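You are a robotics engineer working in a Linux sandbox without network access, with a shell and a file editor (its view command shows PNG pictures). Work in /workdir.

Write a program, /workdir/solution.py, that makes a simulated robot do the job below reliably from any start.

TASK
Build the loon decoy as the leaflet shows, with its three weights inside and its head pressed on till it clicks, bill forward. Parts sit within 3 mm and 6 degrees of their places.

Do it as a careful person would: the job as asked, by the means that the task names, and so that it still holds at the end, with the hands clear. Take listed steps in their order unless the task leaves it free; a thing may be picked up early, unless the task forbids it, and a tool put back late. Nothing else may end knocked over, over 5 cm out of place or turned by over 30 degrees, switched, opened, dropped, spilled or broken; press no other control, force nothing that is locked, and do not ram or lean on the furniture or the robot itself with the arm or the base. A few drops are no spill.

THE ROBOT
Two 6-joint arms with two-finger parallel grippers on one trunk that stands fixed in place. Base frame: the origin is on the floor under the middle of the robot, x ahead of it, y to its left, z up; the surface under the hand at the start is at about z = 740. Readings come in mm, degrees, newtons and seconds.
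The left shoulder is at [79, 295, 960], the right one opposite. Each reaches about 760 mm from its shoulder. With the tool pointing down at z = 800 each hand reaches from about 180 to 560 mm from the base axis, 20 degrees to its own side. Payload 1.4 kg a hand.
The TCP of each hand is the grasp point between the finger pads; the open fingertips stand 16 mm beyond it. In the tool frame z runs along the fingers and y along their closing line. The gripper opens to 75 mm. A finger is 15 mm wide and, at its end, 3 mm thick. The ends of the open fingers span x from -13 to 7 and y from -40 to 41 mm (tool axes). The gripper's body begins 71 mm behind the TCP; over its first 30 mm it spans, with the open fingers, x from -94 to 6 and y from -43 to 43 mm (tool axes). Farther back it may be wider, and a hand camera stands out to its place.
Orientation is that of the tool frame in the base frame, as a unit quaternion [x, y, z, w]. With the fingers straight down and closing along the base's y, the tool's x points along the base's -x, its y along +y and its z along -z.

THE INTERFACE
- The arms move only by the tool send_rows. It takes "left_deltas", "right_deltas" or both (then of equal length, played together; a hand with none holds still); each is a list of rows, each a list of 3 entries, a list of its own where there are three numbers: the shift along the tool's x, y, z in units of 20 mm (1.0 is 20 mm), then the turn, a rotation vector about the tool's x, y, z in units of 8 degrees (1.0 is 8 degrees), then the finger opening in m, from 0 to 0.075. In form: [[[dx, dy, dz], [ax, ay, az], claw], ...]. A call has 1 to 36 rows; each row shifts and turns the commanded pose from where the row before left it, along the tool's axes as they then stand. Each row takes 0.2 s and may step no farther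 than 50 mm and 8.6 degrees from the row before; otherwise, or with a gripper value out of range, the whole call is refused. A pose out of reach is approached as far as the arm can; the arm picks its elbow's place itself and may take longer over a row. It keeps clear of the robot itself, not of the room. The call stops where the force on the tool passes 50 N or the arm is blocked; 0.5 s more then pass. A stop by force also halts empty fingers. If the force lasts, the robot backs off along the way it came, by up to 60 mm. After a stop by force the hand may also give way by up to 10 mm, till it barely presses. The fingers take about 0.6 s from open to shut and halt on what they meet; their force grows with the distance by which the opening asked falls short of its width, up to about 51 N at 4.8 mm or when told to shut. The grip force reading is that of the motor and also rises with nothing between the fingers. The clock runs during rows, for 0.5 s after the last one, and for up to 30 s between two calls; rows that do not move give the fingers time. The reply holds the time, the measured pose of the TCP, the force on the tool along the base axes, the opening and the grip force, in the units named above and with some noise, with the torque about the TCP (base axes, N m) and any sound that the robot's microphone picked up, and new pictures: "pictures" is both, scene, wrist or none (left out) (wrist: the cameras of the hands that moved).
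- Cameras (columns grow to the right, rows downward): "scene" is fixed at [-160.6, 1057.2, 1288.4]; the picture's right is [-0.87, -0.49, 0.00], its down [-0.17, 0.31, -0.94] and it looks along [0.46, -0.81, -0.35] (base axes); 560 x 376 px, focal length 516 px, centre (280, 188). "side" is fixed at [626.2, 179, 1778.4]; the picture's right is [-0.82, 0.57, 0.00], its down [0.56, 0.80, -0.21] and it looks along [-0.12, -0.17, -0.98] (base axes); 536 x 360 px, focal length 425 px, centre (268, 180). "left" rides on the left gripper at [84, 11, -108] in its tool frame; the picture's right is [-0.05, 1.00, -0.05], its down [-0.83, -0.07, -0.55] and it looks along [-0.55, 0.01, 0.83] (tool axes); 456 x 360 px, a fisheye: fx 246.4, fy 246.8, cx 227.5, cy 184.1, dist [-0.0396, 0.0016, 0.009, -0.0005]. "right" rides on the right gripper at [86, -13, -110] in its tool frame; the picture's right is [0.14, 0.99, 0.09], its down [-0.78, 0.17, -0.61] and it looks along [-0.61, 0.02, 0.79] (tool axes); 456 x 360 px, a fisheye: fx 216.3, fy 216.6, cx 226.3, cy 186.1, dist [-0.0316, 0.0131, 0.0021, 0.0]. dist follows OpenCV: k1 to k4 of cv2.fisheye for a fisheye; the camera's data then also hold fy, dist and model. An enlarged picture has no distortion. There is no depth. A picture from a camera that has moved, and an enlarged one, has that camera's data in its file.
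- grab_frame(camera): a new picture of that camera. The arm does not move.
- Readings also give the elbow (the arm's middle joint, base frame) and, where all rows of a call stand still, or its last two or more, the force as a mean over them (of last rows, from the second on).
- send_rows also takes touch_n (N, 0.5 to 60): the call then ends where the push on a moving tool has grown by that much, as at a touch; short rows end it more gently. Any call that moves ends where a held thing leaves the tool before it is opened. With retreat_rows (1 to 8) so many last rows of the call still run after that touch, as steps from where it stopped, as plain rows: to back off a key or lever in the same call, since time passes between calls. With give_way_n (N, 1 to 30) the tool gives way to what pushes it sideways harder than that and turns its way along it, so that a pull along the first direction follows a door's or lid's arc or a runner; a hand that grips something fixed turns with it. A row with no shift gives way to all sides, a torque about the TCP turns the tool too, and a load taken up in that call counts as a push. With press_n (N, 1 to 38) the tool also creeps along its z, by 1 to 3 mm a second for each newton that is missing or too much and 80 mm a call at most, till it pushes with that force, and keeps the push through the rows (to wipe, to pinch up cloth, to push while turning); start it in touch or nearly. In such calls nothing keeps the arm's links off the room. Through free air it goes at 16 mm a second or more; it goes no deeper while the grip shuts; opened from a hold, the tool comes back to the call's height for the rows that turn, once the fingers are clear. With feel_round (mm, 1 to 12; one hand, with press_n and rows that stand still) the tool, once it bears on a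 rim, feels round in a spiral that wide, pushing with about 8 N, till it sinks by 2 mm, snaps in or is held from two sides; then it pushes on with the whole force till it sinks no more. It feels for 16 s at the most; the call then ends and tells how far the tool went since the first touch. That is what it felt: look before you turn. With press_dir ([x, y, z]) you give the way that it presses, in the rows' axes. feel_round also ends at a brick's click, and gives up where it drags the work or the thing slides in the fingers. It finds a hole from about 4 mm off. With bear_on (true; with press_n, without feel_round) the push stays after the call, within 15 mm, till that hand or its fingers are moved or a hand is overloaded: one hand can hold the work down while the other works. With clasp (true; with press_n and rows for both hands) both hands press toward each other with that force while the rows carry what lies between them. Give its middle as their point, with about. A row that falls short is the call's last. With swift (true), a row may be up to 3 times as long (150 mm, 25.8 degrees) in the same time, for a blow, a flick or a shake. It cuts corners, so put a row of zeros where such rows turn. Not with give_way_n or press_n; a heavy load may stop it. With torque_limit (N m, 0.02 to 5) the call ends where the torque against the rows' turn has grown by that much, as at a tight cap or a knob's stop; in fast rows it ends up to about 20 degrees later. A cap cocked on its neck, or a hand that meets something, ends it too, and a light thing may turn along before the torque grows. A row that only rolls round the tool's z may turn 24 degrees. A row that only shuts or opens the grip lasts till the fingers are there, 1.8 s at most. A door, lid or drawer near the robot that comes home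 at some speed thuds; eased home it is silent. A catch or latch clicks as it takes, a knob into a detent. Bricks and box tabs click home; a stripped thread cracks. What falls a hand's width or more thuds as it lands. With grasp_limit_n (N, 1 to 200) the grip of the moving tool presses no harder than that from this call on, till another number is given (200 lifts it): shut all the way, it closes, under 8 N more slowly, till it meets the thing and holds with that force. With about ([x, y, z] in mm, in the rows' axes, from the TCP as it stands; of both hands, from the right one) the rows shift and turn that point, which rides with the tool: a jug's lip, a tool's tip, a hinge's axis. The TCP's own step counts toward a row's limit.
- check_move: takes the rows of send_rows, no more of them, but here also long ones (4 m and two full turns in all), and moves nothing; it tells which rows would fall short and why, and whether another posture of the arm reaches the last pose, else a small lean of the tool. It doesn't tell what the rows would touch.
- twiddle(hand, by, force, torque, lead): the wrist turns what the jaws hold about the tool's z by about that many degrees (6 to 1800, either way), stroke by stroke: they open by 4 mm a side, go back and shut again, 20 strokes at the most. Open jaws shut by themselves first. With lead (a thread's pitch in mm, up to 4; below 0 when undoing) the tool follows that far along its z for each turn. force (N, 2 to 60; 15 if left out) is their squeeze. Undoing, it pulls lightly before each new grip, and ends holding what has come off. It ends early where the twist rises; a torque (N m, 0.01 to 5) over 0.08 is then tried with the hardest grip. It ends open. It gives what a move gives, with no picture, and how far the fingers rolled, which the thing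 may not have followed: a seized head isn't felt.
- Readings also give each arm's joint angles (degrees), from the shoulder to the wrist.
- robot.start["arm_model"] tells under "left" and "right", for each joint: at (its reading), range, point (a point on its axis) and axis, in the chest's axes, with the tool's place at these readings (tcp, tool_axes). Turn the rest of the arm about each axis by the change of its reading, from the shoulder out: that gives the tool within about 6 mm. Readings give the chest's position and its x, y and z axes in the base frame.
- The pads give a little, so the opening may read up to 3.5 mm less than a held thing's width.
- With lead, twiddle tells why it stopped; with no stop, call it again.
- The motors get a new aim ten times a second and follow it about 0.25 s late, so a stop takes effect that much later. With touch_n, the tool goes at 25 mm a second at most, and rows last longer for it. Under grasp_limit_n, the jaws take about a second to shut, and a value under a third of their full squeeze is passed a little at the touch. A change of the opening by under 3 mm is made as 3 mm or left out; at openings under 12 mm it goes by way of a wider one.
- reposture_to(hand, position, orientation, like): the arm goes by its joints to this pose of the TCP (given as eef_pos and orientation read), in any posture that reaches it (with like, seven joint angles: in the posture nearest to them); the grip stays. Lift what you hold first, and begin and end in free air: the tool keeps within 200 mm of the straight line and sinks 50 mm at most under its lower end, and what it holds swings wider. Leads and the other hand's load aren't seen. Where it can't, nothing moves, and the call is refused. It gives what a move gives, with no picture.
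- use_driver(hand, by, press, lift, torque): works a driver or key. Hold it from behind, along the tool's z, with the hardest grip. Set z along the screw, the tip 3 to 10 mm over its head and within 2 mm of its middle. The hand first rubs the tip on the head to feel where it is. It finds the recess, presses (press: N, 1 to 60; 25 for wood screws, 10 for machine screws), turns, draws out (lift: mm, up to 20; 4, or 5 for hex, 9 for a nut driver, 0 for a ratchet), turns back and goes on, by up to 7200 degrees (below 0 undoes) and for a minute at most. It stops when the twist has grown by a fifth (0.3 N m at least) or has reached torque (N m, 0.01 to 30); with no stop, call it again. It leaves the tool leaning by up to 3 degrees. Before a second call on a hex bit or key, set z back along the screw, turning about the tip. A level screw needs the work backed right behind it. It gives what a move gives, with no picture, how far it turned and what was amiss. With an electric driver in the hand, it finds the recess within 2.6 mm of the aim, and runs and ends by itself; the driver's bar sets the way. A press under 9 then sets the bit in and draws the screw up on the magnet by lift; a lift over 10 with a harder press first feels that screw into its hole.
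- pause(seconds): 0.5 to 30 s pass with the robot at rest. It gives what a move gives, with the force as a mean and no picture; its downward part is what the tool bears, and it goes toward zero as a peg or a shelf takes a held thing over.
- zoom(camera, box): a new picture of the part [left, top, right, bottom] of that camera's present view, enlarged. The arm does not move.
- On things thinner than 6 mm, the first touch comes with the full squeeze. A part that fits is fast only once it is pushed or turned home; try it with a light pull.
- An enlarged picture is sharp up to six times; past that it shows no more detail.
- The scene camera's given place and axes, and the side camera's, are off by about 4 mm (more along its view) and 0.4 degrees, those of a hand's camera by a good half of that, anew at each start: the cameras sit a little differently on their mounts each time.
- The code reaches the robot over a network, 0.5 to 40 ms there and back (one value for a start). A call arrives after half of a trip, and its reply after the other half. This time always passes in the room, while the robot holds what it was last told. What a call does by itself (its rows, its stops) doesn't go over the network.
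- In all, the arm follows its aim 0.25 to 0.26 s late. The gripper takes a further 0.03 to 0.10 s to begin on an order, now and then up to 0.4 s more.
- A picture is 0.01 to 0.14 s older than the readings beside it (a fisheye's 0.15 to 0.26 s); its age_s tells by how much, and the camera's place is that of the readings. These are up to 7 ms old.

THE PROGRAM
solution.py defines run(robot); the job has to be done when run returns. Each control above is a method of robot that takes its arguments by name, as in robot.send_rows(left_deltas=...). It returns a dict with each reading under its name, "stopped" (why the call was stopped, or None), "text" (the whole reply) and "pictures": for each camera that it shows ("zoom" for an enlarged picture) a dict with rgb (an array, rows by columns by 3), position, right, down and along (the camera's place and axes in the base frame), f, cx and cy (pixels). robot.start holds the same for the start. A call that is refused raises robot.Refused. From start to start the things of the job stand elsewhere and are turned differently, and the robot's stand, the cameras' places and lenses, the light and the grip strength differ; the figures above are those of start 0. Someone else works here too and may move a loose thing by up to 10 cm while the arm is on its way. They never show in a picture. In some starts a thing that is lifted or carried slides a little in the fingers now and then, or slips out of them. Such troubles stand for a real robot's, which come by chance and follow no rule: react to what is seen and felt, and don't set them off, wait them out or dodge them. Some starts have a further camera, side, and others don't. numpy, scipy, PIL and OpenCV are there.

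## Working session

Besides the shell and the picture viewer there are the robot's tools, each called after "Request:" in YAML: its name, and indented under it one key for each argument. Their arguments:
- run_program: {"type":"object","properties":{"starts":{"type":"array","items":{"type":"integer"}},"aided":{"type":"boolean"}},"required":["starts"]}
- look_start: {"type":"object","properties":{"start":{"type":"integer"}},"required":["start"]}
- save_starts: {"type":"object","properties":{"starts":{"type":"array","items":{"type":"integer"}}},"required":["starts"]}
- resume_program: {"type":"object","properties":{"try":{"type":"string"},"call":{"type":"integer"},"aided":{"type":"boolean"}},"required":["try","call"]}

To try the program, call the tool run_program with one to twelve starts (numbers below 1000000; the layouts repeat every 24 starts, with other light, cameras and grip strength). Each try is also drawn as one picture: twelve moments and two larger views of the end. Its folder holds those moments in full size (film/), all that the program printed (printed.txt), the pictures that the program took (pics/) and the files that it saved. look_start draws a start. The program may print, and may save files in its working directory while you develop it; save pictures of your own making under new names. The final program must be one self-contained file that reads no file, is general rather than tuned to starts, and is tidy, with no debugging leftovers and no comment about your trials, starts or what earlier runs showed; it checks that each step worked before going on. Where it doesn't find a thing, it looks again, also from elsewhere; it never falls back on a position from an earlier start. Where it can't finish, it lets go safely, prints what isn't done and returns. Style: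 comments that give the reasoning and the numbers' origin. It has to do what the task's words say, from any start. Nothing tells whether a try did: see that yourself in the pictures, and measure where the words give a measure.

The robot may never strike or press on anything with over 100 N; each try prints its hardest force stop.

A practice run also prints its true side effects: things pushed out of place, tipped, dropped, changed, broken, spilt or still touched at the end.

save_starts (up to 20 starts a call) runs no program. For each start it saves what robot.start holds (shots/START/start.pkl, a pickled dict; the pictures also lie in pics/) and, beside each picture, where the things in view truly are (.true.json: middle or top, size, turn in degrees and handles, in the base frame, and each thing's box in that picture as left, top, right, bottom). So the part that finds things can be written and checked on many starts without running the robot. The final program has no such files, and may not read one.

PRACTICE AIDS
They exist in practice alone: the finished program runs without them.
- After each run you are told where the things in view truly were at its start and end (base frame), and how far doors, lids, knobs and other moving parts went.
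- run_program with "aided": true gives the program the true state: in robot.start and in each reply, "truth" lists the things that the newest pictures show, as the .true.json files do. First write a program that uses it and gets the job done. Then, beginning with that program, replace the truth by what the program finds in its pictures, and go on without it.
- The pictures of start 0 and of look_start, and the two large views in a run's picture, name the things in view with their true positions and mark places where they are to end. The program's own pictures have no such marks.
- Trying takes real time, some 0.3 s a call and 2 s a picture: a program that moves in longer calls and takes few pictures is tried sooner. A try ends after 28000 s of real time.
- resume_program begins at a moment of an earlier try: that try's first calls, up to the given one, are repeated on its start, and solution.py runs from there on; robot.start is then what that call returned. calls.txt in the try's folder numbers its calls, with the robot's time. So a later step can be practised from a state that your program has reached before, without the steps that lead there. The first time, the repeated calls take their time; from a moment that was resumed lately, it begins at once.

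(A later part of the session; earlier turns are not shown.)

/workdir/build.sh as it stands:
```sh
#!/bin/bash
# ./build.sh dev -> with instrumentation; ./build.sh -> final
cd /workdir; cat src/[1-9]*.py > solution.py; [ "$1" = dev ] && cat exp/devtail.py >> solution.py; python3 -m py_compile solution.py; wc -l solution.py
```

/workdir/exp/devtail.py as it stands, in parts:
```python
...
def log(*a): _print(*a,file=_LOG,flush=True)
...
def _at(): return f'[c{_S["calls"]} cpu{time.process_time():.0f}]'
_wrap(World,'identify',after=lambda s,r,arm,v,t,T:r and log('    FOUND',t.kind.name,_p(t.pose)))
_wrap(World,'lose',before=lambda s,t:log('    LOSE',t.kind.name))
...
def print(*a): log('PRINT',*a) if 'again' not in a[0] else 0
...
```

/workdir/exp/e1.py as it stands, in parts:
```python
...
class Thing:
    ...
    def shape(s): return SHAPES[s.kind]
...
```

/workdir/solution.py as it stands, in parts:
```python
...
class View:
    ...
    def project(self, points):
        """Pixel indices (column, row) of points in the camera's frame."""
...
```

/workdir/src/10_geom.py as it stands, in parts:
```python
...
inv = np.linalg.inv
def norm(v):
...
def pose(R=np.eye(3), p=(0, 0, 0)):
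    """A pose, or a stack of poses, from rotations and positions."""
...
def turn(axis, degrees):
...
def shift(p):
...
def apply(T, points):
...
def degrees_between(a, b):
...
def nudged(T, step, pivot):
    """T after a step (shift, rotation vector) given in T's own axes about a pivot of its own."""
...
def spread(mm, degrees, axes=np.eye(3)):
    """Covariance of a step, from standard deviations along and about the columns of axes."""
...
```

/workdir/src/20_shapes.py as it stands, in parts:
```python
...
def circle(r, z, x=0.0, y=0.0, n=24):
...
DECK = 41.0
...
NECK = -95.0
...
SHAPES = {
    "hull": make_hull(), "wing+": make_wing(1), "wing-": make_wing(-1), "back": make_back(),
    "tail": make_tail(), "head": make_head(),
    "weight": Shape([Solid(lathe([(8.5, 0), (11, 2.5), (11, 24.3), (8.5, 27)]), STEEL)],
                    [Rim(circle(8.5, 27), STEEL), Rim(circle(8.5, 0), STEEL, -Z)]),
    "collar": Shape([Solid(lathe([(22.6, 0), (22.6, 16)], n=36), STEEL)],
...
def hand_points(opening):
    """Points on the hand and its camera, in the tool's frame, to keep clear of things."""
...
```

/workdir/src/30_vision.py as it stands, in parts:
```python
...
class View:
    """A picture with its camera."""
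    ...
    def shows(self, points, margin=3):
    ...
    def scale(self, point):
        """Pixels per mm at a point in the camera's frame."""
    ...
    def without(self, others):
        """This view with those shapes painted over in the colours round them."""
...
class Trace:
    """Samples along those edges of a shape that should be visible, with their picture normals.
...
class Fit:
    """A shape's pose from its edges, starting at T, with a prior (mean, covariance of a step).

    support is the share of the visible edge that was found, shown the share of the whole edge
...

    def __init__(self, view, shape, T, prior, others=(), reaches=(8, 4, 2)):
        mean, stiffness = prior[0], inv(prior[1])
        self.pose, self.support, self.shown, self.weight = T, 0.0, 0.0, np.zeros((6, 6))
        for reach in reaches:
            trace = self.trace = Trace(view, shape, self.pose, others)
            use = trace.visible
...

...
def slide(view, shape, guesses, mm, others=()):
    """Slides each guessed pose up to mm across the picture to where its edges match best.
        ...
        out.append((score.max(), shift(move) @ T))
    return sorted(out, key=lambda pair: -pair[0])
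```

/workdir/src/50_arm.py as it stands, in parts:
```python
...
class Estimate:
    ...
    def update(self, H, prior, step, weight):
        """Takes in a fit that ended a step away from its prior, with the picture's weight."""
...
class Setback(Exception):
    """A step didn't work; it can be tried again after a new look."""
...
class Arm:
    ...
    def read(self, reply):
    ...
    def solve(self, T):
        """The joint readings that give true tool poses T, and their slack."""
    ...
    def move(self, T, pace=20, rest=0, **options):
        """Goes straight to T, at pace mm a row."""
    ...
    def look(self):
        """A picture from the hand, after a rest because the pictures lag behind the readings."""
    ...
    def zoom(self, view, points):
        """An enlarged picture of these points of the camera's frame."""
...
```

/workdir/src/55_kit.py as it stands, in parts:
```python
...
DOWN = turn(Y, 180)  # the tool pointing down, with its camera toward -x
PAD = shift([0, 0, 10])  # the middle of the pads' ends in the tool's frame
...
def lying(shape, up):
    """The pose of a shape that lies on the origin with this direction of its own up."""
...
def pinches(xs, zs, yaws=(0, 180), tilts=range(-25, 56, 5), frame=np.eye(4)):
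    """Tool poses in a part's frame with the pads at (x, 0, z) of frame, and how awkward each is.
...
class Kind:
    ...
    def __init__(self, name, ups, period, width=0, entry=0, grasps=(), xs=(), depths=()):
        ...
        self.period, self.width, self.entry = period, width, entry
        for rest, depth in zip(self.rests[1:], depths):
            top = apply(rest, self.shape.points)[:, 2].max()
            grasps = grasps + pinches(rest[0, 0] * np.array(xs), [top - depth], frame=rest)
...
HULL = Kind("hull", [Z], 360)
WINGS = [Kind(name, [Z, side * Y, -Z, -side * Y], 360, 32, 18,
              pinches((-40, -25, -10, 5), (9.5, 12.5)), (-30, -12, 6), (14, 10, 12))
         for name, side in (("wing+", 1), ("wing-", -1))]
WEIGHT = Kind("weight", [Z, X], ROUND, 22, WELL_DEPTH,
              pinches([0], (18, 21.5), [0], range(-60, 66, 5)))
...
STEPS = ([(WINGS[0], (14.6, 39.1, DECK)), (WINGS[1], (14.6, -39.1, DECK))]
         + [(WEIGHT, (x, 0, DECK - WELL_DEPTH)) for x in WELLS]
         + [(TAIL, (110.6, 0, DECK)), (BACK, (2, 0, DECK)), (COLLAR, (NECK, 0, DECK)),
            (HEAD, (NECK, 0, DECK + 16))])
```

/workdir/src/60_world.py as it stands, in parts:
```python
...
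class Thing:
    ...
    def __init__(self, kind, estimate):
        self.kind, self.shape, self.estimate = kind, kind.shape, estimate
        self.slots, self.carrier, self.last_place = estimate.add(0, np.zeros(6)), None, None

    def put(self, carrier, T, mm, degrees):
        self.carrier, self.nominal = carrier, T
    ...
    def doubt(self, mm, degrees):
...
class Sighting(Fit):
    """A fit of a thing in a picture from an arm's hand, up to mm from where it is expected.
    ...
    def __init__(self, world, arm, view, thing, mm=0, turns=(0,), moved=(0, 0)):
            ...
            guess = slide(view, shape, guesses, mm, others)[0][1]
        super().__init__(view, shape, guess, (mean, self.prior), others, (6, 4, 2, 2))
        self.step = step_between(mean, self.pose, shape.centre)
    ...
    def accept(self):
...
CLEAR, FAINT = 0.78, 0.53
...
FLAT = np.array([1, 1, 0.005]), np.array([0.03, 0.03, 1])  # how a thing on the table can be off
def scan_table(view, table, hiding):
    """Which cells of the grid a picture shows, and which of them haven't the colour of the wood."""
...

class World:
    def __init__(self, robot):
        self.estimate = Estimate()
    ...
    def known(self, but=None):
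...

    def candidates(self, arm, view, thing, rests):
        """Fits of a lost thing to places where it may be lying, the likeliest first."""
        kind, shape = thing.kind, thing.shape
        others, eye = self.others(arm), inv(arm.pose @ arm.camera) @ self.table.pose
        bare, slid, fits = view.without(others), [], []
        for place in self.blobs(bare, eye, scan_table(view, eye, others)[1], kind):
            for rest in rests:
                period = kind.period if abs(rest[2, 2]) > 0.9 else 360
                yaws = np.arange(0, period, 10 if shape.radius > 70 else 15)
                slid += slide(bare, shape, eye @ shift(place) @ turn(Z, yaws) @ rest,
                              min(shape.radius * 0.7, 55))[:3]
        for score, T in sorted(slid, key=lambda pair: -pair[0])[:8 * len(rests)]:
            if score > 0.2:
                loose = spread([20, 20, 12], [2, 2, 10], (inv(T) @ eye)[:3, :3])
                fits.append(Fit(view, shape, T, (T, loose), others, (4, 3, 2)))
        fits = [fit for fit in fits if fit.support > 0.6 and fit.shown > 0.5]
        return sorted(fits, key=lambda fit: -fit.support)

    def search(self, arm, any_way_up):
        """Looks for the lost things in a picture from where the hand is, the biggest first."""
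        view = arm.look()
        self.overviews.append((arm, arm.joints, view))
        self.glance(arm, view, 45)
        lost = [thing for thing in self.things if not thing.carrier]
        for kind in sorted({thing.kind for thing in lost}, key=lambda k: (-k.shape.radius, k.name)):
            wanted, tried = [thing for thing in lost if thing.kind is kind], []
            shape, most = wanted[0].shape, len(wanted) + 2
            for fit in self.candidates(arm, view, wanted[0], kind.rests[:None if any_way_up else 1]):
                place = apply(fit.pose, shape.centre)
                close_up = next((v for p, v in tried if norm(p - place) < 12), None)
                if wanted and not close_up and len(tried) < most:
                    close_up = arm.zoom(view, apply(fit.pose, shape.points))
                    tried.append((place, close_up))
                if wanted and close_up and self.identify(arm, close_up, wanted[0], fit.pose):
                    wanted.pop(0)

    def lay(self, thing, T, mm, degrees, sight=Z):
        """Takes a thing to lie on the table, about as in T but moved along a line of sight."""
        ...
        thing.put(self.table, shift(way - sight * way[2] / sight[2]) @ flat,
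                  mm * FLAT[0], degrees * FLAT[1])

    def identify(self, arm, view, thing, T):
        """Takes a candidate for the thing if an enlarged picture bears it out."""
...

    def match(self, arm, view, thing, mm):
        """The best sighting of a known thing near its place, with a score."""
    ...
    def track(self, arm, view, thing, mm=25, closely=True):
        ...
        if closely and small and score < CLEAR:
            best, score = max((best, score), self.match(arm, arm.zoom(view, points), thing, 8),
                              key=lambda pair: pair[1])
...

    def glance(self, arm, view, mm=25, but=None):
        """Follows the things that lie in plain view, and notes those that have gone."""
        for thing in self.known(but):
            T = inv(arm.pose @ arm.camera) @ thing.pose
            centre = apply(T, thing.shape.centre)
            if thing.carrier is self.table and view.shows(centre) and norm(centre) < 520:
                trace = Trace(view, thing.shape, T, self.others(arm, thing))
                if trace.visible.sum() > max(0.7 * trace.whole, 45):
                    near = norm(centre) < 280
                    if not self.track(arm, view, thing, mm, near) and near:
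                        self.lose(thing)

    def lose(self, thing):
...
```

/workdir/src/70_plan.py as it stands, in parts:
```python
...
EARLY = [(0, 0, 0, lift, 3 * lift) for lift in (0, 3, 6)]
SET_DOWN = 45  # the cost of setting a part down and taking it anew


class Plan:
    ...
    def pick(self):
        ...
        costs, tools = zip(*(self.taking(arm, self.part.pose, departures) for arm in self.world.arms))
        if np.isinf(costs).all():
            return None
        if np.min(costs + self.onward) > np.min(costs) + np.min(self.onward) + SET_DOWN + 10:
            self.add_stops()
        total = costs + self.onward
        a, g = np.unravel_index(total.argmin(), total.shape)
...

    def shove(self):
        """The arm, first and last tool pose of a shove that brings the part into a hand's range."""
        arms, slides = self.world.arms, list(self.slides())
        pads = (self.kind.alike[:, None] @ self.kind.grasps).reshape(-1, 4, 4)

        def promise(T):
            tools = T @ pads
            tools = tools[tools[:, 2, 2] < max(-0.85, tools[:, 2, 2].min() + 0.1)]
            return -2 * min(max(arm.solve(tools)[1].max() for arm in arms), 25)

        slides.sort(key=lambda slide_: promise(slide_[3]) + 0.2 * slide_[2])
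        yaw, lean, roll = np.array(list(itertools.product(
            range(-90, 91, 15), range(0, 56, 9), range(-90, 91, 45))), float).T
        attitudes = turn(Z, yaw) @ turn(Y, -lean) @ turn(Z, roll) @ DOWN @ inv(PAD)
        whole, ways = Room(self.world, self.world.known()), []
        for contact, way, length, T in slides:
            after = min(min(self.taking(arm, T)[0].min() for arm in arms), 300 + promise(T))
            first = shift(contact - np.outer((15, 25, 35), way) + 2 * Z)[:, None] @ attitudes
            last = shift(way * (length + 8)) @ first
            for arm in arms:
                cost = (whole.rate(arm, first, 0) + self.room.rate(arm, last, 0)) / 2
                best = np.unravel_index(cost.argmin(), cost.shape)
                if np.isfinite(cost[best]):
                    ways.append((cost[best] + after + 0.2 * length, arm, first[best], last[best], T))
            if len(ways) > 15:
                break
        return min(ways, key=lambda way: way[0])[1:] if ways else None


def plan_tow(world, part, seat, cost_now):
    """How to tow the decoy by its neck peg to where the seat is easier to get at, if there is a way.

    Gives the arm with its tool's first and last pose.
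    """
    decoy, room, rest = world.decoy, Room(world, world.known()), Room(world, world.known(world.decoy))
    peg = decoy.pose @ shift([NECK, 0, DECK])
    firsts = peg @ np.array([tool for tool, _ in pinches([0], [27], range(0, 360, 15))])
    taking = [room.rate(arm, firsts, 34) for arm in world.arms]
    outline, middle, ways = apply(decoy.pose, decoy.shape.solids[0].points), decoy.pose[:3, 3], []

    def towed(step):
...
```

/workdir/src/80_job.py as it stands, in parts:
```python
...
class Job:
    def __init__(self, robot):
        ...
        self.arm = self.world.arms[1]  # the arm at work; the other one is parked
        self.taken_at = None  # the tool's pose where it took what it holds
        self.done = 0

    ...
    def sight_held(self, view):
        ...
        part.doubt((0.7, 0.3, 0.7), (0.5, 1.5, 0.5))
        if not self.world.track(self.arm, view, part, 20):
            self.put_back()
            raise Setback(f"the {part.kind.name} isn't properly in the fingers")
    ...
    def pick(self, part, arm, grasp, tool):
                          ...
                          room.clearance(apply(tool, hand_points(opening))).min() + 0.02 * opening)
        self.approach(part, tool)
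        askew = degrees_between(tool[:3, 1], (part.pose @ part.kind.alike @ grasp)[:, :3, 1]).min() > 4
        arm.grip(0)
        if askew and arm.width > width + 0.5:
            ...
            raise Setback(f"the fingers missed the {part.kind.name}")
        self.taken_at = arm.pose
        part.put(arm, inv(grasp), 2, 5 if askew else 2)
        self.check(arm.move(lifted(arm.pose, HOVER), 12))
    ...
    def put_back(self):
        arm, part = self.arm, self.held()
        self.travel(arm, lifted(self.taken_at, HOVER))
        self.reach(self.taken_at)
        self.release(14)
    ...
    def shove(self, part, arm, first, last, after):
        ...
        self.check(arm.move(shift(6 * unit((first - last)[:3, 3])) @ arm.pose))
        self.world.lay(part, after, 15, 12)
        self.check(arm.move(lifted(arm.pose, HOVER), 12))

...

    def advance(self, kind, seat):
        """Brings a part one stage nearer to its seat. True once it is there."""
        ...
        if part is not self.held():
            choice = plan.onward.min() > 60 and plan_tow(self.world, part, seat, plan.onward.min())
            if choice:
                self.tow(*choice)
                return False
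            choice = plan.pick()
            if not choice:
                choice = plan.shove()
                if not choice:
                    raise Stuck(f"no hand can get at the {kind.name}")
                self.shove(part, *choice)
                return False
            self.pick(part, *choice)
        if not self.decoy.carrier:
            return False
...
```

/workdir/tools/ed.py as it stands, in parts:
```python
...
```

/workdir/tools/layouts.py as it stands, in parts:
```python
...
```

View /workdir/v/a.png

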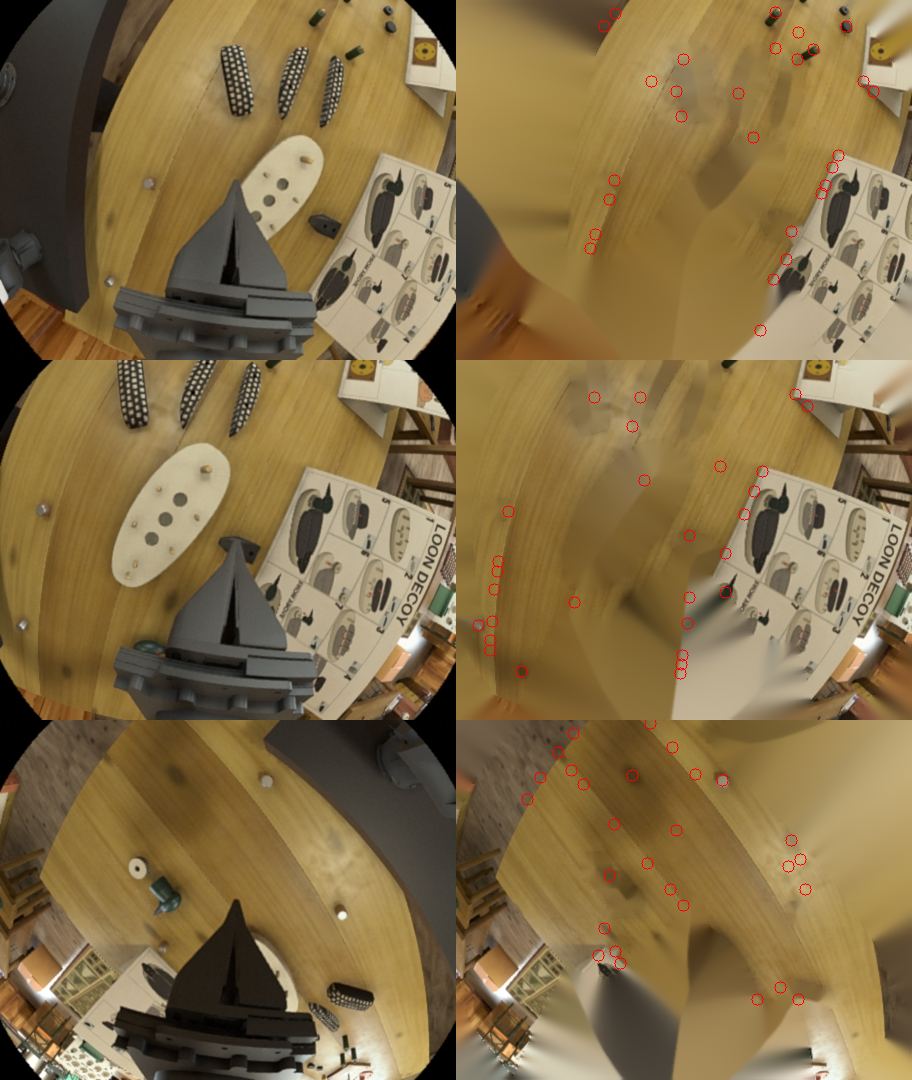

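```bash
cd /workdir && cat > /tmp/t.py <<'E'
exec(open('tools/at.py').read())
job,G,rec=at('020_start5',40); globals().update(G)
w=job.world
arm,j,view=w.overviews[-1]
eye=inv(arm.pose@arm.camera)@w.table.pose; print((arm.pose@arm.camera)[:3,3])
th=[t for t in w.things if not t.carrier][0]; shape=th.shape
others=w.others(arm); bare=view.without(others); v,f=scan_table(view,eye,others)
for b in w.blobs(bare,eye,f,WEIGHT):
    s,T=slide(bare,shape,eye@shift(b)@turn(Z,np.array([0]))@WEIGHT.rests[0],shape.radius*.7)[0]
    loose = spread([20, 20, 12], [2, 2, 10], (inv(T) @ eye)[:3, :3])
    f=Fit(view, shape, T, (T, loose), others, (4, 3, 2))
    print(b,round(s,2),(inv(eye)@f.pose)[:3,3],round(f.support,2),round(f.shown,2))
E
OMP_NUM_THREADS=1 python3 /tmp/t.py; python3 tools/mont.py v/a.png 4 400x400 runs/020_start5/k{026,027,089,107}.jpg
```

```text
[ 212.4 -380.3 1127. ]
[ 200. -415.    0.] 0.86 [ 201.5 -412.3   -3.3] 0.57 1.0
[ 485. -760.    0.] 0.34 [ 485.9 -766.6    4.7] 0.65 1.0
[ 645. -365.    0.] 0.38 [ 645.5 -366.2    3.6] 0.6 0.78
[ 285. -715.    0.] 0.18 [ 282.3 -722.8    3. ] 0.3 1.0
[ 285. -545.    0.] 0.29 [ 284.2 -548.6    0.1] 0.59 1.0
[ 670. -330.    0.] 0.45 [ 672.7 -316.1    5.1] 0.0 0.0
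[ 405. -745.    0.] 0.17 [ 417.9 -747.3   10.1] 0.45 1.0
[ 330. -725.    0.] 0.34 [ 319.9 -734.6   -2.9] 0.51 1.0
[420.  60.   0.] 0.22 [423.3  63.7   6.1] 0.0 0.0
[ 360. -735.    0.] 0.21 [ 359.9 -737.6    7.2] 0.44 1.0
[ 205. -515.    0.] 0.25 [ 205.9 -510.4   -2.4] 0.21 1.0
[ 605. -420.    0.] 0.22 [ 599.6 -414.6   -5. ] 0.38 1.0
[ 220. -455.    0.] 0.23 [ 219.3 -452.7   -0.8] 0.2 1.0
[ 405. -420.    0.] 0.17 [ 410.3 -414.7    7.3] 0.3 1.0
[ 205. -230.    0.] 0.18 [ 208.2 -232.9   -3.3] 0.37 1.0
[ 410. -360.    0.] 0.11 [ 418.5 -366.9    9.9] 0.17 1.0
[ 480. -475.    0.] 0.21 [ 466.2 -484.4   -4.3] 0.48 1.0
[ 230. -235.    0.] 0.2 [ 232.2 -243.    -2.9] 0.23 1.0
[ 195. -265.    0.] 0.19 [ 202.  -252.2    3.2] 0.21 1.0
[425. -15.   0.] 0.13 [417.3   2.7   6.2] 0.57 0.78
[ 235. -180.    0.] 0.16 [ 241.2 -184.8   -4.1] 0.28 1.0
[495. -15.   0.] 0.22 [501.9 -18.7   1.6] 0.0 0.0
[ 355. -625.    0.] 0.13 [ 362.5 -629.1    2.1] 0.24 1.0
[ 195. -575.    0.] 0.43 [ 191.2 -572.6   -1.6] 0.4 0.54
[ 345. -670.    0.] 0.17 [ 347.6 -678.7    7.3] 0.4 1.0
[ 420. -315.    0.] 0.1 [ 423.6 -311.4    2.6] 0.0 0.0
[ 315. -420.    0.] 0.11 [ 317.  -419.4    0. ] 0.14 1.0
[ 285. -435.    0.] 0.13 [ 289.1 -430.8    0.7] 0.2 1.0
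```

View /workdir/v/a.png

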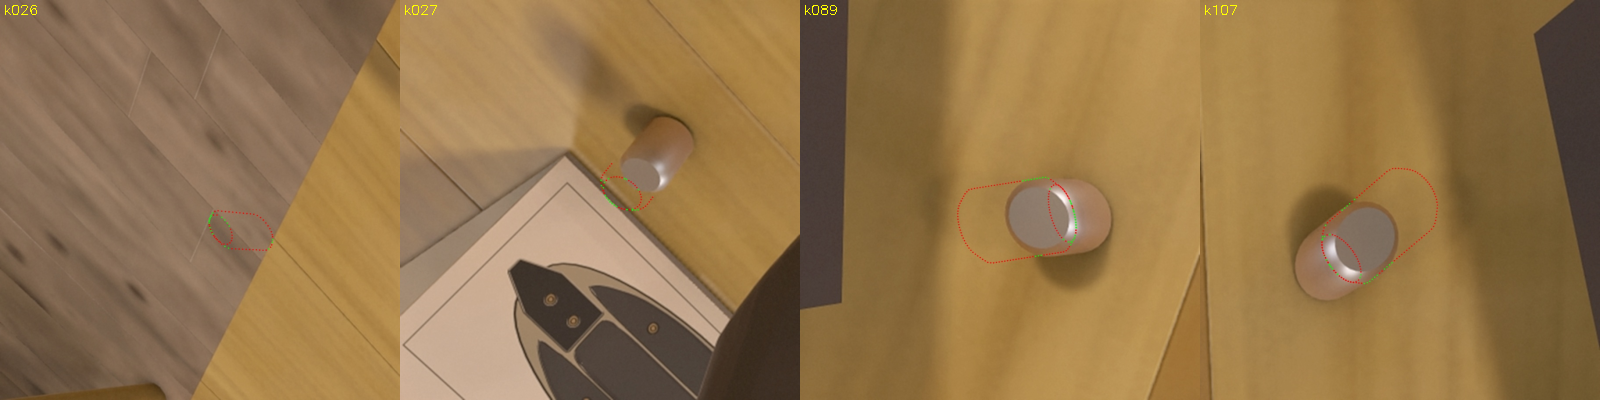

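```bash
cd /workdir && python3 - <<'E'
exec(open('tools/ed.py').read())
sub('30','''    """A shape's pose from its edges, starting at T, with a prior (mean, covariance of a step).
''','''    """A shape's pose from the edges within mm of T's, with a prior (mean, covariance of a step).
''','''others=(), reaches=(8, 4, 2)):''','''others, mm):''',
'''        for reach in reaches:
''','''        widest = np.clip(mm * view.scale(apply(T, shape.centre)), 4, 30)
        for reach in np.rint(np.geomspace(widest, 1.8, int(1.6 * np.log2(widest)))):
''')
sub('60',"others, (6, 4, 2, 2))","others,\n                         max(5 if mm else 3, 6 / view.scale(apply(guess, shape.centre))))")
E
cat > /tmp/t.py <<'E'
exec(open('tools/at.py').read())
job,G,rec=at('020_start3',77); globals().update(G)
w=job.world; shape=SHAPES['wing+']; ims=[]
for i,(n,r,t) in enumerate(rec[56:166]):
    if n!='zoom': continue
    v=View(r['pictures']['zoom']); eye=inv(v.pose); spot=eye@shift([489,211,736])
    if not v.shows(spot[:3,3],100): continue
    out=[]
    for k,rest in enumerate(WINGS[0].rests):
        for s,T in slide(v,shape,spot@turn(Z,np.arange(0,360,10))@rest,40)[:3]:
            f=Fit(v,shape,T,(T,spread(20,12)),(),9); out.append((round(f.support,2),round(s,2),k,f))
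    out.sort(key=lambda o:-o[0]); f=out[0][3]
    print(i,[o[:3] for o in out[:4]],np.round((v.pose@f.pose)[2,:3]*100),(v.pose@f.pose)[:3,3])
E
OMP_NUM_THREADS=1 python3 /tmp/t.py | sed 's/np.float64//g'
```

```text
5 [((0.86), (0.94), 2), ((0.77), (0.55), 2), ((0.7), (0.49), 3), ((0.56), (0.63), 3)] [ 33.   3. -94.] [496.1 212.8 789.7]
6 [((0.85), (0.86), 2), ((0.76), (0.52), 2), ((0.53), (0.5), 3), ((0.48), (0.6), 0)] [ 32.   4. -95.] [496.2 212.9 788.3]
12 [((0.82), (0.92), 2), ((0.75), (0.51), 2), ((0.62), (0.64), 3), ((0.56), (0.64), 3)] [ 22.   7. -97.] [498.6 212.1 774.9]
13 [((0.83), (0.91), 2), ((0.72), (0.52), 2), ((0.65), (0.65), 3), ((0.65), (0.47), 3)] [ 18.  24. -96.] [499.3 215.  765.9]
19 [((0.9), (0.82), 2), ((0.53), (0.61), 3), ((0.5), (0.58), 0), ((0.49), (0.56), 1)] [  4. -26. -96.] [497.7 200.1 756.7]
20 [((0.98), (0.95), 2), ((0.51), (0.67), 3), ((0.47), (0.68), 0), ((0.44), (0.64), 0)] [  3. -26. -96.] [497.8 200.1 756.5]
28 [((0.78), (1.0), 3), ((0.62), (0.7), 3), ((0.61), (0.72), 3), ((0.59), (0.75), 1)] [   1. -100.   -1.] [471.8 207.5 764.2]
29 [((0.92), (0.98), 3), ((0.81), (0.76), 2), ((0.69), (0.73), 3), ((0.62), (0.74), 3)] [-16. -98. -10.] [476.6 207.9 759.7]
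52 [((0.89), (0.74), 2), ((0.85), (0.68), 2), ((0.74), (0.67), 3), ((0.57), (0.69), 3)] [-23.  12. -97.] [484.7 226.4 805.5]
53 [((0.89), (0.7), 2), ((0.88), (0.74), 2), ((0.68), (0.68), 3), ((0.6), (0.62), 3)] [-24.  14. -96.] [484.  225.9 807.3]
54 [((0.87), (0.7), 2), ((0.83), (0.74), 2), ((0.66), (0.65), 3), ((0.65), (0.63), 3)] [-24.  15. -96.] [484.2 225.9 807.3]
62 [((0.71), (0.86), 2), ((0.53), (0.64), 0), ((0.51), (0.53), 1), ((0.5), (0.72), 3)] [ -0. -24. -97.] [499.7 207.6 762.1]
63 [((0.75), (0.59), 1), ((0.71), (0.86), 2), ((0.5), (0.61), 0), ((0.49), (0.52), 3)] [-46.  86. -21.] [535.2 210.7 803.5]
64 [((0.74), (0.76), 2), ((0.47), (0.51), 3), ((0.45), (0.5), 3), ((0.43), (0.46), 1)] [ -1. -24. -97.] [499.6 207.5 761.7]
96 [((0.82), (0.56), 2), ((0.79), (0.93), 2), ((0.6), (0.64), 3), ((0.52), (0.49), 3)] [ -8.  15. -99.] [487.6 202.4 764.4]
97 [((0.79), (0.93), 2), ((0.79), (0.6), 2), ((0.64), (0.67), 1), ((0.64), (0.65), 3)] [ -8.  17. -98.] [487.8 202.7 763.9]
98 [((0.82), (0.54), 2), ((0.81), (0.91), 2), ((0.62), (0.65), 3), ((0.6), (0.47), 3)] [ -6.  13. -99.] [487.5 202.6 763.7]
103 [((0.9), (0.85), 2), ((0.88), (0.53), 2), ((0.48), (0.63), 3), ((0.46), (0.6), 1)] [  2. -31. -95.] [497.  218.2 752.4]
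104 [((0.88), (0.84), 2), ((0.79), (0.52), 2), ((0.5), (0.64), 1), ((0.49), (0.51), 1)] [  1. -30. -95.] [497.2 217.9 752.5]
105 [((0.9), (0.82), 2), ((0.82), (0.49), 2), ((0.49), (0.59), 1), ((0.44), (0.63), 3)] [  1. -30. -95.] [497.3 217.9 752.9]
```

```bash
cd /workdir && python3 - <<'E'
exec(open('tools/ed.py').read())
s=open('src/60_world.py').read()
a=s.index('    def candidates('); b=s.index('    def lay(')
s=s[:a]+'''    def candidates(self, arm, view, thing, rests):
        """Poses at different places where a lost thing may be lying, the likeliest first."""
        kind, shape = thing.kind, thing.shape
        others, eye = self.others(arm), inv(arm.pose @ arm.camera) @ self.table.pose
        bare, slid, fits = view.without(others), [], []
        for place in self.blobs(bare, eye, scan_table(view, eye, others)[1], kind):
            slid += try_rests(bare, thing, eye @ shift(place), rests, min(shape.radius * 0.7, 55))
        for score, T in best_first(slid)[:8 * len(rests)]:
            if score > 0.2:
                loose = spread([20, 20, 12], [2, 2, 10], (inv(T) @ eye)[:3, :3])
                fit = Fit(view, shape, T, (T, loose), others, 6)
                fits.append(((score + fit.support) / 2 * (fit.shown > 0.5), fit.pose))
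        poses = []
        for score, T in best_first(fits):
            if score > 0.45 and all(norm(apply(T - P, shape.centre)) > shape.radius for P in poses):
                poses.append(T)
        return poses

    def search(self, arm, any_way_up):
        """Looks for the lost things in a picture from where the hand is, the biggest first."""
        view = arm.look()
        self.overviews.append((arm, arm.joints, view))
        self.glance(arm, view, 45)
        lost = [thing for thing in self.things if not thing.carrier]
        for kind in sorted({thing.kind for thing in lost}, key=lambda k: (-k.shape.radius, k.name)):
            wanted = [thing for thing in lost if thing.kind is kind]
            shape, rests = wanted[0].shape, kind.rests[:None if any_way_up else 1]
            for T in self.candidates(arm, view, wanted[0], rests)[:len(wanted) + 2]:
                if wanted:
                    close_up = arm.zoom(view, apply(T, shape.points))
                    if self.identify(arm, close_up, wanted[0], T, rests):
                        wanted.pop(0)

'''+s[b:]
a=s.index('    def identify('); b=s.index('    def match(')
s=s[:a]+'''    def identify(self, arm, view, thing, T, rests):
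        """Takes a candidate for the thing if an enlarged picture shows it lying one of these ways."""
        camera, centre = arm.pose @ arm.camera, thing.shape.centre

        def sighting(guess):
            self.lay(thing, camera @ guess, 50, 10, camera[:3, :3] @ apply(guess, centre))
            seen = Sighting(self, arm, view, thing, 6)
            return seen.support * (seen.shown > 0.5 and seen.surprise < 4.5), seen

        spot = inv(camera) @ self.table.pose @ shift(apply(camera @ T, centre) * [1, 1, 0])
        slid = try_rests(view, thing, spot, rests, 15, self.others(arm))
        guesses = [T] + [guess for _, guess in best_first(slid)[:2 * len(rests)]]
        support, seen = sighting(max(guesses, key=lambda guess: sighting(guess)[0]))
        if support > CLEAR - 0.12 * (thing is self.decoy):
            seen.accept()
        else:
            thing.carrier = None
        return bool(thing.carrier)

'''+s[b:]
open('src/60_world.py','w').write(s)
sub('60','''class World:
''','''def try_rests(view, thing, spot, rests, mm, others=()):
    """The best few matches of a thing that lies in each of these ways within mm of a spot."""
    slid = []
    for rest in rests:
        period = thing.kind.period if abs(rest[2, 2]) > 0.9 else 360
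        yaws = np.arange(0, period, 10 if thing.shape.radius > 70 else 15)
        slid += slide(view, thing.shape, spot @ turn(Z, yaws) @ rest, mm, others)[:3]
    return slid


class World:
''',
'''                  mm * FLAT[0], degrees * FLAT[1])''','''                  mm * FLAT[0], degrees * FLAT[1])
        if rest[2, 2] < 0.9:  # on a rounded side it may lean a little
            thing.doubt((0, 0, 0.7), (2, 2, 0))''',
'''self.match(arm, arm.zoom(view, points), thing, 8),''','''self.match(arm, arm.zoom(view, points), thing, 15),''',
'''    def glance(self, arm, view, mm=25, but=None):
        """Follows the things that lie in plain view, and notes those that have gone."""
        for thing in self.known(but):
            T = inv(arm.pose @ arm.camera) @ thing.pose
            centre = apply(T, thing.shape.centre)
            if thing.carrier is self.table and view.shows(centre) and norm(centre) < 520:
                trace = Trace(view, thing.shape, T, self.others(arm, thing))
                if trace.visible.sum() > max(0.7 * trace.whole, 45):
                    near = norm(centre) < 280
                    if not self.track(arm, view, thing, mm, near) and near:
                        self.lose(thing)
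''','''    def visible(self, arm, view, thing, share):
        """Whether a picture ought to show this share of a thing's edges."""
        T = inv(arm.pose @ arm.camera) @ thing.pose
        if not view.shows(apply(T, thing.shape.centre)):
            return False
        trace = Trace(view, thing.shape, T, self.others(arm, thing))
        return trace.visible.sum() > max(share * trace.whole, 45)

    def glance(self, arm, view, mm=25, but=None):
        """Follows the things that lie in plain view, and notes those that have gone."""
        for thing in self.known(but):
            distance = norm(apply(inv(arm.pose @ arm.camera) @ thing.pose, thing.shape.centre))
            if thing.carrier is self.table and distance < 520 and self.visible(arm, view, thing, 0.7):
                if not self.track(arm, view, thing, mm, distance < 280) and distance < 280:
                    self.lose(thing)
''')
sub('30','''    return sorted(out, key=lambda pair: -pair[0])
''','''    return best_first(out)


def best_first(scored):
    return sorted(scored, key=lambda pair: -pair[0])
''')
sub('55','''        for rest, depth in zip(self.rests[1:], depths):
''','''        for up, depth in zip(ups[1:], depths):
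            rest = lying(self.shape, np.round(up))
''','''[Z, side * Y, -Z, -side * Y]''','''[Z, side * Y, -Z - 0.22 * side * Y, -side * Y]''')
sub('80','''        if not self.world.track(self.arm, view, part, 20):
            self.put_back()''','''        if not self.world.track(self.arm, view, part, 20) and self.world.visible(self.arm, view, part, 0.3):
            self.put_back()''',
'''        self.world.lay(part, after, 15, 12)
        self.check(arm.move(lifted(arm.pose, HOVER), 12))''','''        self.world.lay(part, after, 0, 0)
        self.world.lose(part)  # where it ended is only a guess
        self.check(arm.move(lifted(arm.pose, HOVER), 12))''')
E
cat tools/plan_test.py
```

```text
exec(open('/workdir/tools/dev.py').read()); exec(open('/workdir/tools/layouts.py').read())
class R: pass
def world(s):
    r=R(); r.start=start(s); W=World(r); tr=truth(s); W.estimate.x[W.table.slots]=tr[0]['foot_top_z'][0]; filled=np.zeros(GRID.shape[:2],bool)
    for t in tr:
        n=t['name'].split()[-1]; th=[x for x in W.things if x.kind.name.startswith(n) and not x.carrier]
        if th: th[0].put(W.table,shift([*t['centre'][:2],0])@turn(Z,t['yaw'])@th[0].kind.rests[0],1,1)
        elif n=='rung': filled|=norm(GRID[...,:2]-t['centre'][:2])<14
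    filled|=GRID[...,0]<160
    W.clutter=CELL*(ndimage.distance_transform_edt(filled)-ndimage.distance_transform_edt(~filled)); return W
if __name__=='__main__':
  for s in map(int,sys.argv[1:]):
    W=world(s); out=f'{s:2d}'; t0=time.time()
    for kind,seat in STEPS:
        part=[t for t in W.things if t.kind is kind][0]; out+=' '+kind.name[:2]+':'
        for i in range(5):
            p=Plan(W,part,shift(seat)); m=p.onward.min(); out+=f'<{m:.0f}>'*int(m>25)
            c=m>60 and plan_tow(W,part,shift(seat),m)
            if c: W.lay(W.decoy,c[2]@inv(c[1])@W.decoy.pose,1,1); out+='TOW,'; continue
            c=p.pick()
            if not c:
                c=p.shove()
                if not c: out+='STUCK'; break
                W.lay(part,c[3],1,1); out+=f'SHOVE{norm((c[2]-c[1])[:3,3]):.0f},'; continue
            arm,g,tool=c; part.put(arm,inv(g),1,1); ok,t2=p.place(arm); out+=f'{arm.side[0]}{degrees_between(tool[:3,2],-Z):.0f}'+(f'({p.cost:.0f})' if i==0 and p.cost>60 else '')
            if t2 is None: out+='NOPLACE'; break
            if ok: out+=f'>{degrees_between(t2[:3,2],-Z):.0f}'*(kind is HEAD); break
            W.lay(part,t2@part.local,1,1); out+=','
        W.decoy.shape+=part.shape.moved(shift(seat)); W.things.remove(part)
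    print(out,f'{time.time()-t0:.0f}s',flush=True)
```

```bash
cd /workdir && python3 - <<'E'
exec(open('tools/ed.py').read())
s=open('src/70_plan.py').read()
a=s.index('    def shove(self):')
s=s[:a]+'''    def shove(self):
        """The cheapest shove toward where a hand can take the part; None if there is none.

        Gives its cost, the arm, the tool's first and last pose, and the part's pose after it.
        """
        arms, shape, slides = self.world.arms, self.part.shape, list(self.slides())
        pads = (self.kind.alike[:, None] @ self.kind.grasps).reshape(-1, 4, 4)

        def outlook(T):
            """The part may end 10 mm off, so it had better be well in range and in the open."""
            tools = T @ pads
            tools = tools[tools[:, 2, 2] < max(-0.85, tools[:, 2, 2].min() + 0.1)]
            return (2 * max(30 - max(arm.solve(tools)[1].max() for arm in arms), 0)
                    + 4 * (28 - self.room.clearance(apply(T, shape.points), 28.0).min()))

        slides.sort(key=lambda slide_: outlook(slide_[3]) + 0.2 * slide_[2])
        yaw, lean, roll = np.array(list(itertools.product(
            range(-90, 91, 15), range(0, 56, 9), range(-90, 91, 45))), float).T
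        attitudes = turn(Z, yaw) @ turn(Y, -lean) @ turn(Z, roll) @ DOWN @ inv(PAD)
        whole, run_ups, ways = Room(self.world, self.world.known()), np.array([[15], [25], [35]]), []
        for contact, way, length, T in slides:
            after = outlook(T) + min(min(self.taking(arm, T)[0].min() for arm in arms), HOPELESS)
            first = shift(contact - run_ups * way + 2 * Z)[:, None] @ attitudes
            last = shift(contact + (length - 7) * way + 2 * Z) @ attitudes
            for arm in arms:
                cost = (whole.rate(arm, first, 0) + self.room.rate(arm, last, 0)) / 2 + run_ups
                if np.isfinite(cost.min()):
                    ways.append((cost.min() + after + 0.2 * length, arm,
                                 first.reshape(-1, 4, 4)[cost.argmin()], way, length, T))
            if len(ways) > 20:
                break
        if not ways:
            return None
        cost, arm, first, way, length, T = min(ways, key=lambda choice: choice[0])
        swept = placed(shift(np.outer(np.arange(40), way)) @ first, hand_points(0))
        run_up = np.maximum(Room(self.world, [self.part]).clearance(swept).min(-1), 0).argmin()
        return cost, arm, first, shift((run_up + length) * way) @ first, T


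def plan_tow(world, part, seat, gap):
    """How to tow the decoy by its neck peg so that the seat is easier to get at, and the part has
    gap mm of room beside it. Gives the arm with its tool's first and last pose, or None.
    """
    decoy, room, rest = world.decoy, Room(world, world.known()), Room(world, world.known(world.decoy))
    peg = decoy.pose @ shift([NECK, 0, DECK])
    firsts = peg @ np.array([tool for tool, _ in pinches([0], [27], range(0, 360, 15))])
    taking, beside = [room.rate(arm, firsts, 34) for arm in world.arms], Room(world, [part])
    outline, middle, ways = apply(decoy.pose, decoy.shape.solids[0].points), decoy.pose[:3, 3], []

    def towed(step):
        return nudged(np.eye(4), step, middle)

    def crowding(points):
        return (3 * (gap - beside.clearance(points, float(gap)).min())
                + 30 - rest.clearance(points, 30.0).min())

    now = Plan(world, part, seat).onward.min() + crowding(outline)
    for length in (0, 35, 70, 105, 140):
        for way, angle in itertools.product(circle(length, 0, n=12 if length else 1), (0, -0.5, 0.5)):
            step = np.r_[way, 0, 0, angle]
            swept = placed(np.array([towed(share * step) for share in np.linspace(0, 1, 9)]), outline)
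            free, intrusion = rest.clearance(swept).min(-1), rest.intrusion(swept).max(-1)
            if free.min() >= min(free[0] - 1, 5) and intrusion.max() < intrusion[0] + 2:
                after = Plan(world, part, seat, towed(step))
                then = after.onward.min() + crowding(swept[-1])
                for arm, cost in zip(world.arms, taking):
                    cost = (cost + after.room.rate(arm, towed(step) @ firsts, 34)) / 2
                    first = firsts[cost.argmin()]
                    if then < now - 25 and np.isfinite(cost.min()):
                        ways.append((cost.min() + then + 0.1 * length + 10 * abs(angle),
                                     arm, first, towed(step) @ first))
        if ways and min(way[0] for way in ways) < 35:
            break
    return min(ways, key=lambda way: way[0])[1:] if ways else None


'''
open('src/70_plan.py','w').write(s)
sub('70','''taking it anew
''','''taking it anew
HOPELESS = 200  # the cost of leaving a part where no hand can take it
''')
sub('80','''            choice = plan.onward.min() > 60 and plan_tow(self.world, part, seat, plan.onward.min())
            if choice:
                self.tow(*choice)
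                return False
            choice = plan.pick()
            if not choice:
                choice = plan.shove()
                if not choice:
                    raise Stuck(f"no hand can get at the {kind.name}")
                self.shove(part, *choice)
                return False
            self.pick(part, *choice)
''','''            tow = plan.onward.min() > 60 and plan_tow(self.world, part, seat, 0)
            if tow:
                self.tow(*tow)
                return False
            pick = plan.pick()
            if not pick:
                self.free(part, seat, plan.shove())
                return False
            self.pick(part, *pick)
''','''    def advance(self, kind, seat):''','''    def free(self, part, seat, shove):
        """Shoves a part that no hand can take or, if that looks poor, tows the decoy away from it."""
        tow = (not shove or shove[0] > 0.7 * HOPELESS) and plan_tow(self.world, part, seat, 90)
        if tow:
            self.tow(*tow)
        elif shove:
            self.shove(part, *shove[1:])
        else:
            raise Stuck(f"no hand can get at the {part.kind.name}")

    def advance(self, kind, seat):''')
sub('60','''    def visible(self, arm, view, thing, share):
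        """Whether a picture ought to show this share of a thing's edges."""''','''    def visible(self, arm, view, thing, share, samples=10):
        """Whether a picture ought to show this share of a thing's edges, and so many samples."""''',
"max(share * trace.whole, 45)","max(share * trace.whole, samples)","view, thing, 0.7):","view, thing, 0.7, 45):")
sub('tools/plan_test.py',"shift(seat),m)","shift(seat),0)","""                c=p.shove()
""","""                c=p.shove(); t=(not c or c[0]>140) and plan_tow(W,part,shift(seat),90)
                if t: W.lay(W.decoy,t[2]@inv(t[1])@W.decoy.pose,1,1); out+=f'FREE[{c and round(c[0])}],'; continue
                if c: out+=f'[{c[0]:.0f}]'; c=c[1:]
""")
E
export OMP_NUM_THREADS=1; (python3 tools/plan_test.py 2 3 4 5 7 12 > /tmp/p1 2>&1 &  python3 tools/plan_test.py 14 16 18 20 21 23 > /tmp/p2 2>&1; wait); cat /tmp/p1 /tmp/p2
```

```text
 2 wi:<32>l30 wi:l20 we:<29>r0 we:<29>r0 we:r30 ta:[120]SHOVE79,l30,r0 ba:<33>l30 co:r10 he:r2(185),l48,l15>15 11s
 3 wi:<29>l30 wi:r10 we:<31>l20 we:<30>r15 we:<29>r15 ta:[102]SHOVE87,l30,r0 ba:<30>l30 co:l20 he:r2(179),l48,l10>10 12s
 4 wi:<62>TOW,l36 wi:l25 we:r0 we:r0 we:r0 ta:r31(61) ba:r5 co:r0 he:r48(173),r0>0 6s
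 5 wi:l9(99),r10 wi:r31 we:r25(88),r10 we:r5 we:r25 ta:[47]SHOVE51,r30 ba:r5 co:r20 he:r48(166),r25>25 10s
 7 wi:<27>[108]SHOVE86,<27>r41 wi:r0 we:<29>r0 we:r0 we:r0 ta:r15 ba:FREE[418],[72]SHOVE86,r30 co:r0 he:r22(188),l48,r5>5 29s
12 wi:[181]SHOVE81,l41,r5 wi:r35 we:<30>r15 we:<28>r10 we:r10 ta:FREE[152],[67]SHOVE75,r30 ba:r0 co:r0 he:r22(189),l48,r5>5 24s
14 wi:l0 wi:l0 we:r5 we:l30 we:r20 ta:r0(70),l15 ba:[65]SHOVE86,l30 co:r0 he:[98]SHOVE82,r27,l48,l0>0 16s
16 wi:l0 wi:l0 we:l40(88) we:r0 we:r20 ta:r10 ba:[67]SHOVE84,l25 co:r0 he:r12(170),l48>40 11s
18 wi:l30 wi:l5 we:r10 we:r5 we:r0 ta:[62]SHOVE72,r25,l0 ba:l21(75) co:l40(100) he:r2(175),r48>40 13s
20 wi:l0 wi:l0 we:r0 we:r0 we:r0 ta:r10 ba:r50(241),l0 co:r5 he:<inf>TOW,r48,r0>0 8s
21 wi:l0(63),r10 wi:l20 we:r10 we:r5 we:r0 ta:[74]SHOVE80,l25,r0 ba:r20 co:r20 he:r48(139),l5>5 11s
23 wi:[179]SHOVE79,l35 wi:l0 we:r45(136) we:r0 we:r0 ta:[169]SHOVE64,l35,r0 ba:r25 co:r5 he:r27(197),l48,l0>0 32s
```

```bash
cd /workdir && python3 - <<'E'
exec(open('tools/ed.py').read())
sub('70','''        if np.isinf(costs).all():
            return None
''','''        if np.isinf(costs).all():
            return None
        for tried in self.part.tried:  # it still lies here, so the likes of that grasp didn't work
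            costs += 15 * np.maximum(1 - norm((tools - tried)[..., :3, :] / [1, 1, 1, 40]).max(-1), 0)
''')
sub('60','''np.zeros(6)), None, None
''','''np.zeros(6)), None, None
        self.tried = []  # the tool's poses where the fingers have shut on it
''')
sub('80','''        self.taken_at = None  # the tool's pose where it took what it holds
''','','''        self.taken_at = arm.pose
''','','''        self.approach(part, tool)
        askew''','''        self.approach(part, tool)
        part.tried.append(arm.pose)
        askew''','''lifted(self.taken_at, HOVER))
        self.reach(self.taken_at)''','''lifted(part.tried[-1], HOVER))
        self.reach(part.tried[-1])''','''            self.world.lose(part)
            raise Setback(f"the fingers met''','''            part.tried.append(tool)
            self.world.lose(part)
            raise Setback(f"the fingers met''')
sub('60',"where the fingers have shut on it","where the fingers have gone for it")
E
./build.sh dev; OMP_NUM_THREADS=1 python3 - <<'E'
import sys; sys.argv=['x']
exec(open('/workdir/tools/plan_test.py').read())
W=world(0); k,seat=STEPS[0]; part=W.things[1]
for i in range(4):
    p=Plan(W,part,shift(seat)); c=p.pick(); print(p.cost,(c[1]@PAD)[:3,3],degrees_between(c[2][:3,2],-Z)); part.tried.append(c[2])
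E
```

```text
1886 solution.py
29.230401836197448 [-40.    0.   12.5] 20.00000000000001
40.17107726589466 [-25.    0.   12.5] 25.000000000000004
51.23651257459453 [-10.    0.   12.5] 25.000000000000004
57.74608471687941 [-40.    0.   12.5] 20.00000000000001
```

Request:
run_program:
  starts: [3]
  aided: true

```text
start 3: the program ran to its end; ended at 20 s after 12 calls; force stops 0; side effects: none; picture: runs/021_start3/film.png
truly, at the start (base frame, mm): decoy hull middle [507.0, -28.0, 775.0], turned -76.0 degrees; decoy wing middle [506.0, 272.0, 748.0], turned -81.0 degrees; decoy wing middle [344.0, 127.0, 748.0], turned -68.0 degrees; ballast weight middle [327.0, -53.0, 750.0], turned -71.0 degrees; ballast weight middle [389.0, -337.0, 750.0], turned -48.0 degrees; ballast weight middle [419.0, -265.0, 750.0], turned -39.0 degrees; decoy back middle [567.0, 332.0, 759.0], turned -92.0 degrees; decoy tail middle [647.0, 45.0, 748.0], turned -122.0 degrees; striped collar middle [405.0, -131.0, 744.0], turned 30.0 degrees; decoy head middle [521.0, -294.0, 749.0], turned 45.0 degrees; reel rung middle [426.0, 365.0, 766.0], turned -130.0 degrees; reel rung middle [362.0, 410.0, 766.0], turned -140.0 degrees; reel rung middle [415.0, 417.0, 766.0], turned -114.0 degrees
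truly, at the end (base frame, mm): decoy hull middle [507.0, -28.0, 775.0], turned -76.0 degrees; decoy wing middle [506.0, 272.0, 748.0], turned -81.0 degrees; decoy wing middle [344.0, 127.0, 748.0], turned -68.0 degrees; ballast weight middle [327.0, -53.0, 750.0], turned -71.0 degrees; ballast weight middle [389.0, -337.0, 750.0], turned -48.0 degrees; ballast weight middle [419.0, -265.0, 750.0], turned -39.0 degrees; decoy back middle [567.0, 332.0, 759.0], turned -92.0 degrees; decoy tail middle [647.0, 45.0, 748.0], turned -122.0 degrees; striped collar middle [405.0, -131.0, 744.0], turned 30.0 degrees; decoy head middle [521.0, -294.0, 749.0], turned 45.0 degrees; reel rung middle [362.0, 410.0, 766.0], turned -140.0 degrees; reel rung middle [415.0, 417.0, 766.0], turned -114.0 degrees; reel wall plate middle [431.0, 609.0, 799.0], turned -113.0 degrees; reel rung middle [443.0, 456.0, 766.0], turned -104.0 degrees; reel rung middle [426.0, 365.0, 766.0], turned -130.0 degrees; pegged disc middle [376.0, 824.0, 751.0], turned -84.0 degrees
CRASH
JUDGE FAIL ['wing', 'wing', 'weight', 'weight', 'weight', 'back', 'tail', 'collar', 'head'] n9 worst 398.9 snap False done 0
```

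```bash
cd /workdir && grep -A40 CRASH runs/021_start3/log.txt | grep -v "\^\^" | tail -14 | cut -c1-160
```

```text
    self.look_over(spot, 410, 0, False)
  File "solution.py", line 1812, in g
    r=f(self,*a,**k)
  File "solution.py", line 1491, in look_over
    self.world.search(self.arm, any_way_up)
  File "solution.py", line 992, in search
    if self.identify(arm, close_up, wanted[0], T, rests):
  File "solution.py", line 1813, in g
    if after: after(self,r,*a,**k)
TypeError: <lambda>() takes 6 positional arguments but 7 were given

TRUTH wing [-291   72    0] -5/0; wing [-190 -121    0] 8/0; weig [ -19 -181    0] 5/0; weig [ 271 -189    0] 28/0; weig [ 209 -143    0] 37/0; back [-335  145 
JUDGE FAIL ['wing', 'wing', 'weight', 'weight', 'weight', 'back', 'tail', 'collar', 'head'] n9 worst 398.9 snap False done 0
END done 0 [c10 cpu3] pics 4
```

```bash
cd /workdir && sed -i "s/after=lambda s,r,arm,v,t,T:r and/after=lambda s,r,arm,v,t,*a:r and/" exp/devtail.py && cat > tools/smoke.py <<'E'
# runs solution.py on loosely replayed replies to catch trivial crashes
import sys,os,pickle,glob
d=sorted(glob.glob('/workdir/runs/*'+(sys.argv[1] if len(sys.argv)>1 else '019_start0')))[-1]
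os.makedirs('/tmp/smoke',exist_ok=True); os.chdir('/tmp/smoke')
G={}; exec(open('/workdir/solution.py').read(),G)
st,rec=pickle.load(open(d+'/rec.pkl','rb')); c=[0]; N=int(sys.argv[2]) if len(sys.argv)>2 else 130
class Stop(BaseException): pass
class R:
    start=st; Refused=StopIteration
    def __getattr__(s,n):
        def f(**k):
            i=c[0]
            if n=='zoom':
                j=i
                while rec[j][0]=='zoom': j+=1
                zs=[r for m,r,t in rec[i:j]] or [next(r for m,r,t in rec if m=='zoom')]
                v=G['View'](rec[i-1][1]['pictures'][k['camera']]) if k['camera'] in rec[i-1][1]['pictures'] else None
                np=G['np']; b=np.reshape(k['box'],(2,2)).mean(0)
                return dict(min(zs,key=lambda r:v and G['norm'](v.project(np.array(r['pictures']['zoom']['along'])@v.pose[:3,:3])-b) or 0))
            while rec[i][0]!=n or ('pictures' in k and not rec[i][1]['pictures']): i+=1
            c[0]=i+1
            if i>N: raise Stop
            return dict(rec[i][1])
        return f
try: G['run'](R())
except Stop: pass
os.system("grep -E 'FOUND|SEATED|SETB|STUCK' log.txt | awk '{print $1,$2}' | tr '\n' ' '; echo; grep -A60 CRASH log.txt | grep -v '\^\^' | tail -12 | cut -c1-160")
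E
./build.sh dev; OMP_NUM_THREADS=1 python3 tools/smoke.py 2>&1 | tail -14
```

```text
1886 solution.py
FOUND hull FOUND back FOUND collar FOUND wing+ FOUND wing- SETBACK the 
  File "<string>", line 1769, in build
  File "<string>", line 1812, in g
  File "<string>", line 1729, in advance
  File "<string>", line 1513, in find
  File "<string>", line 1812, in g
  File "<string>", line 1491, in look_over
  File "<string>", line 982, in search
  File "<string>", line 1812, in g
  File "<string>", line 739, in look
KeyError: 'right'

END done 0 [c127 cpu48] pics 74
CRASH
```

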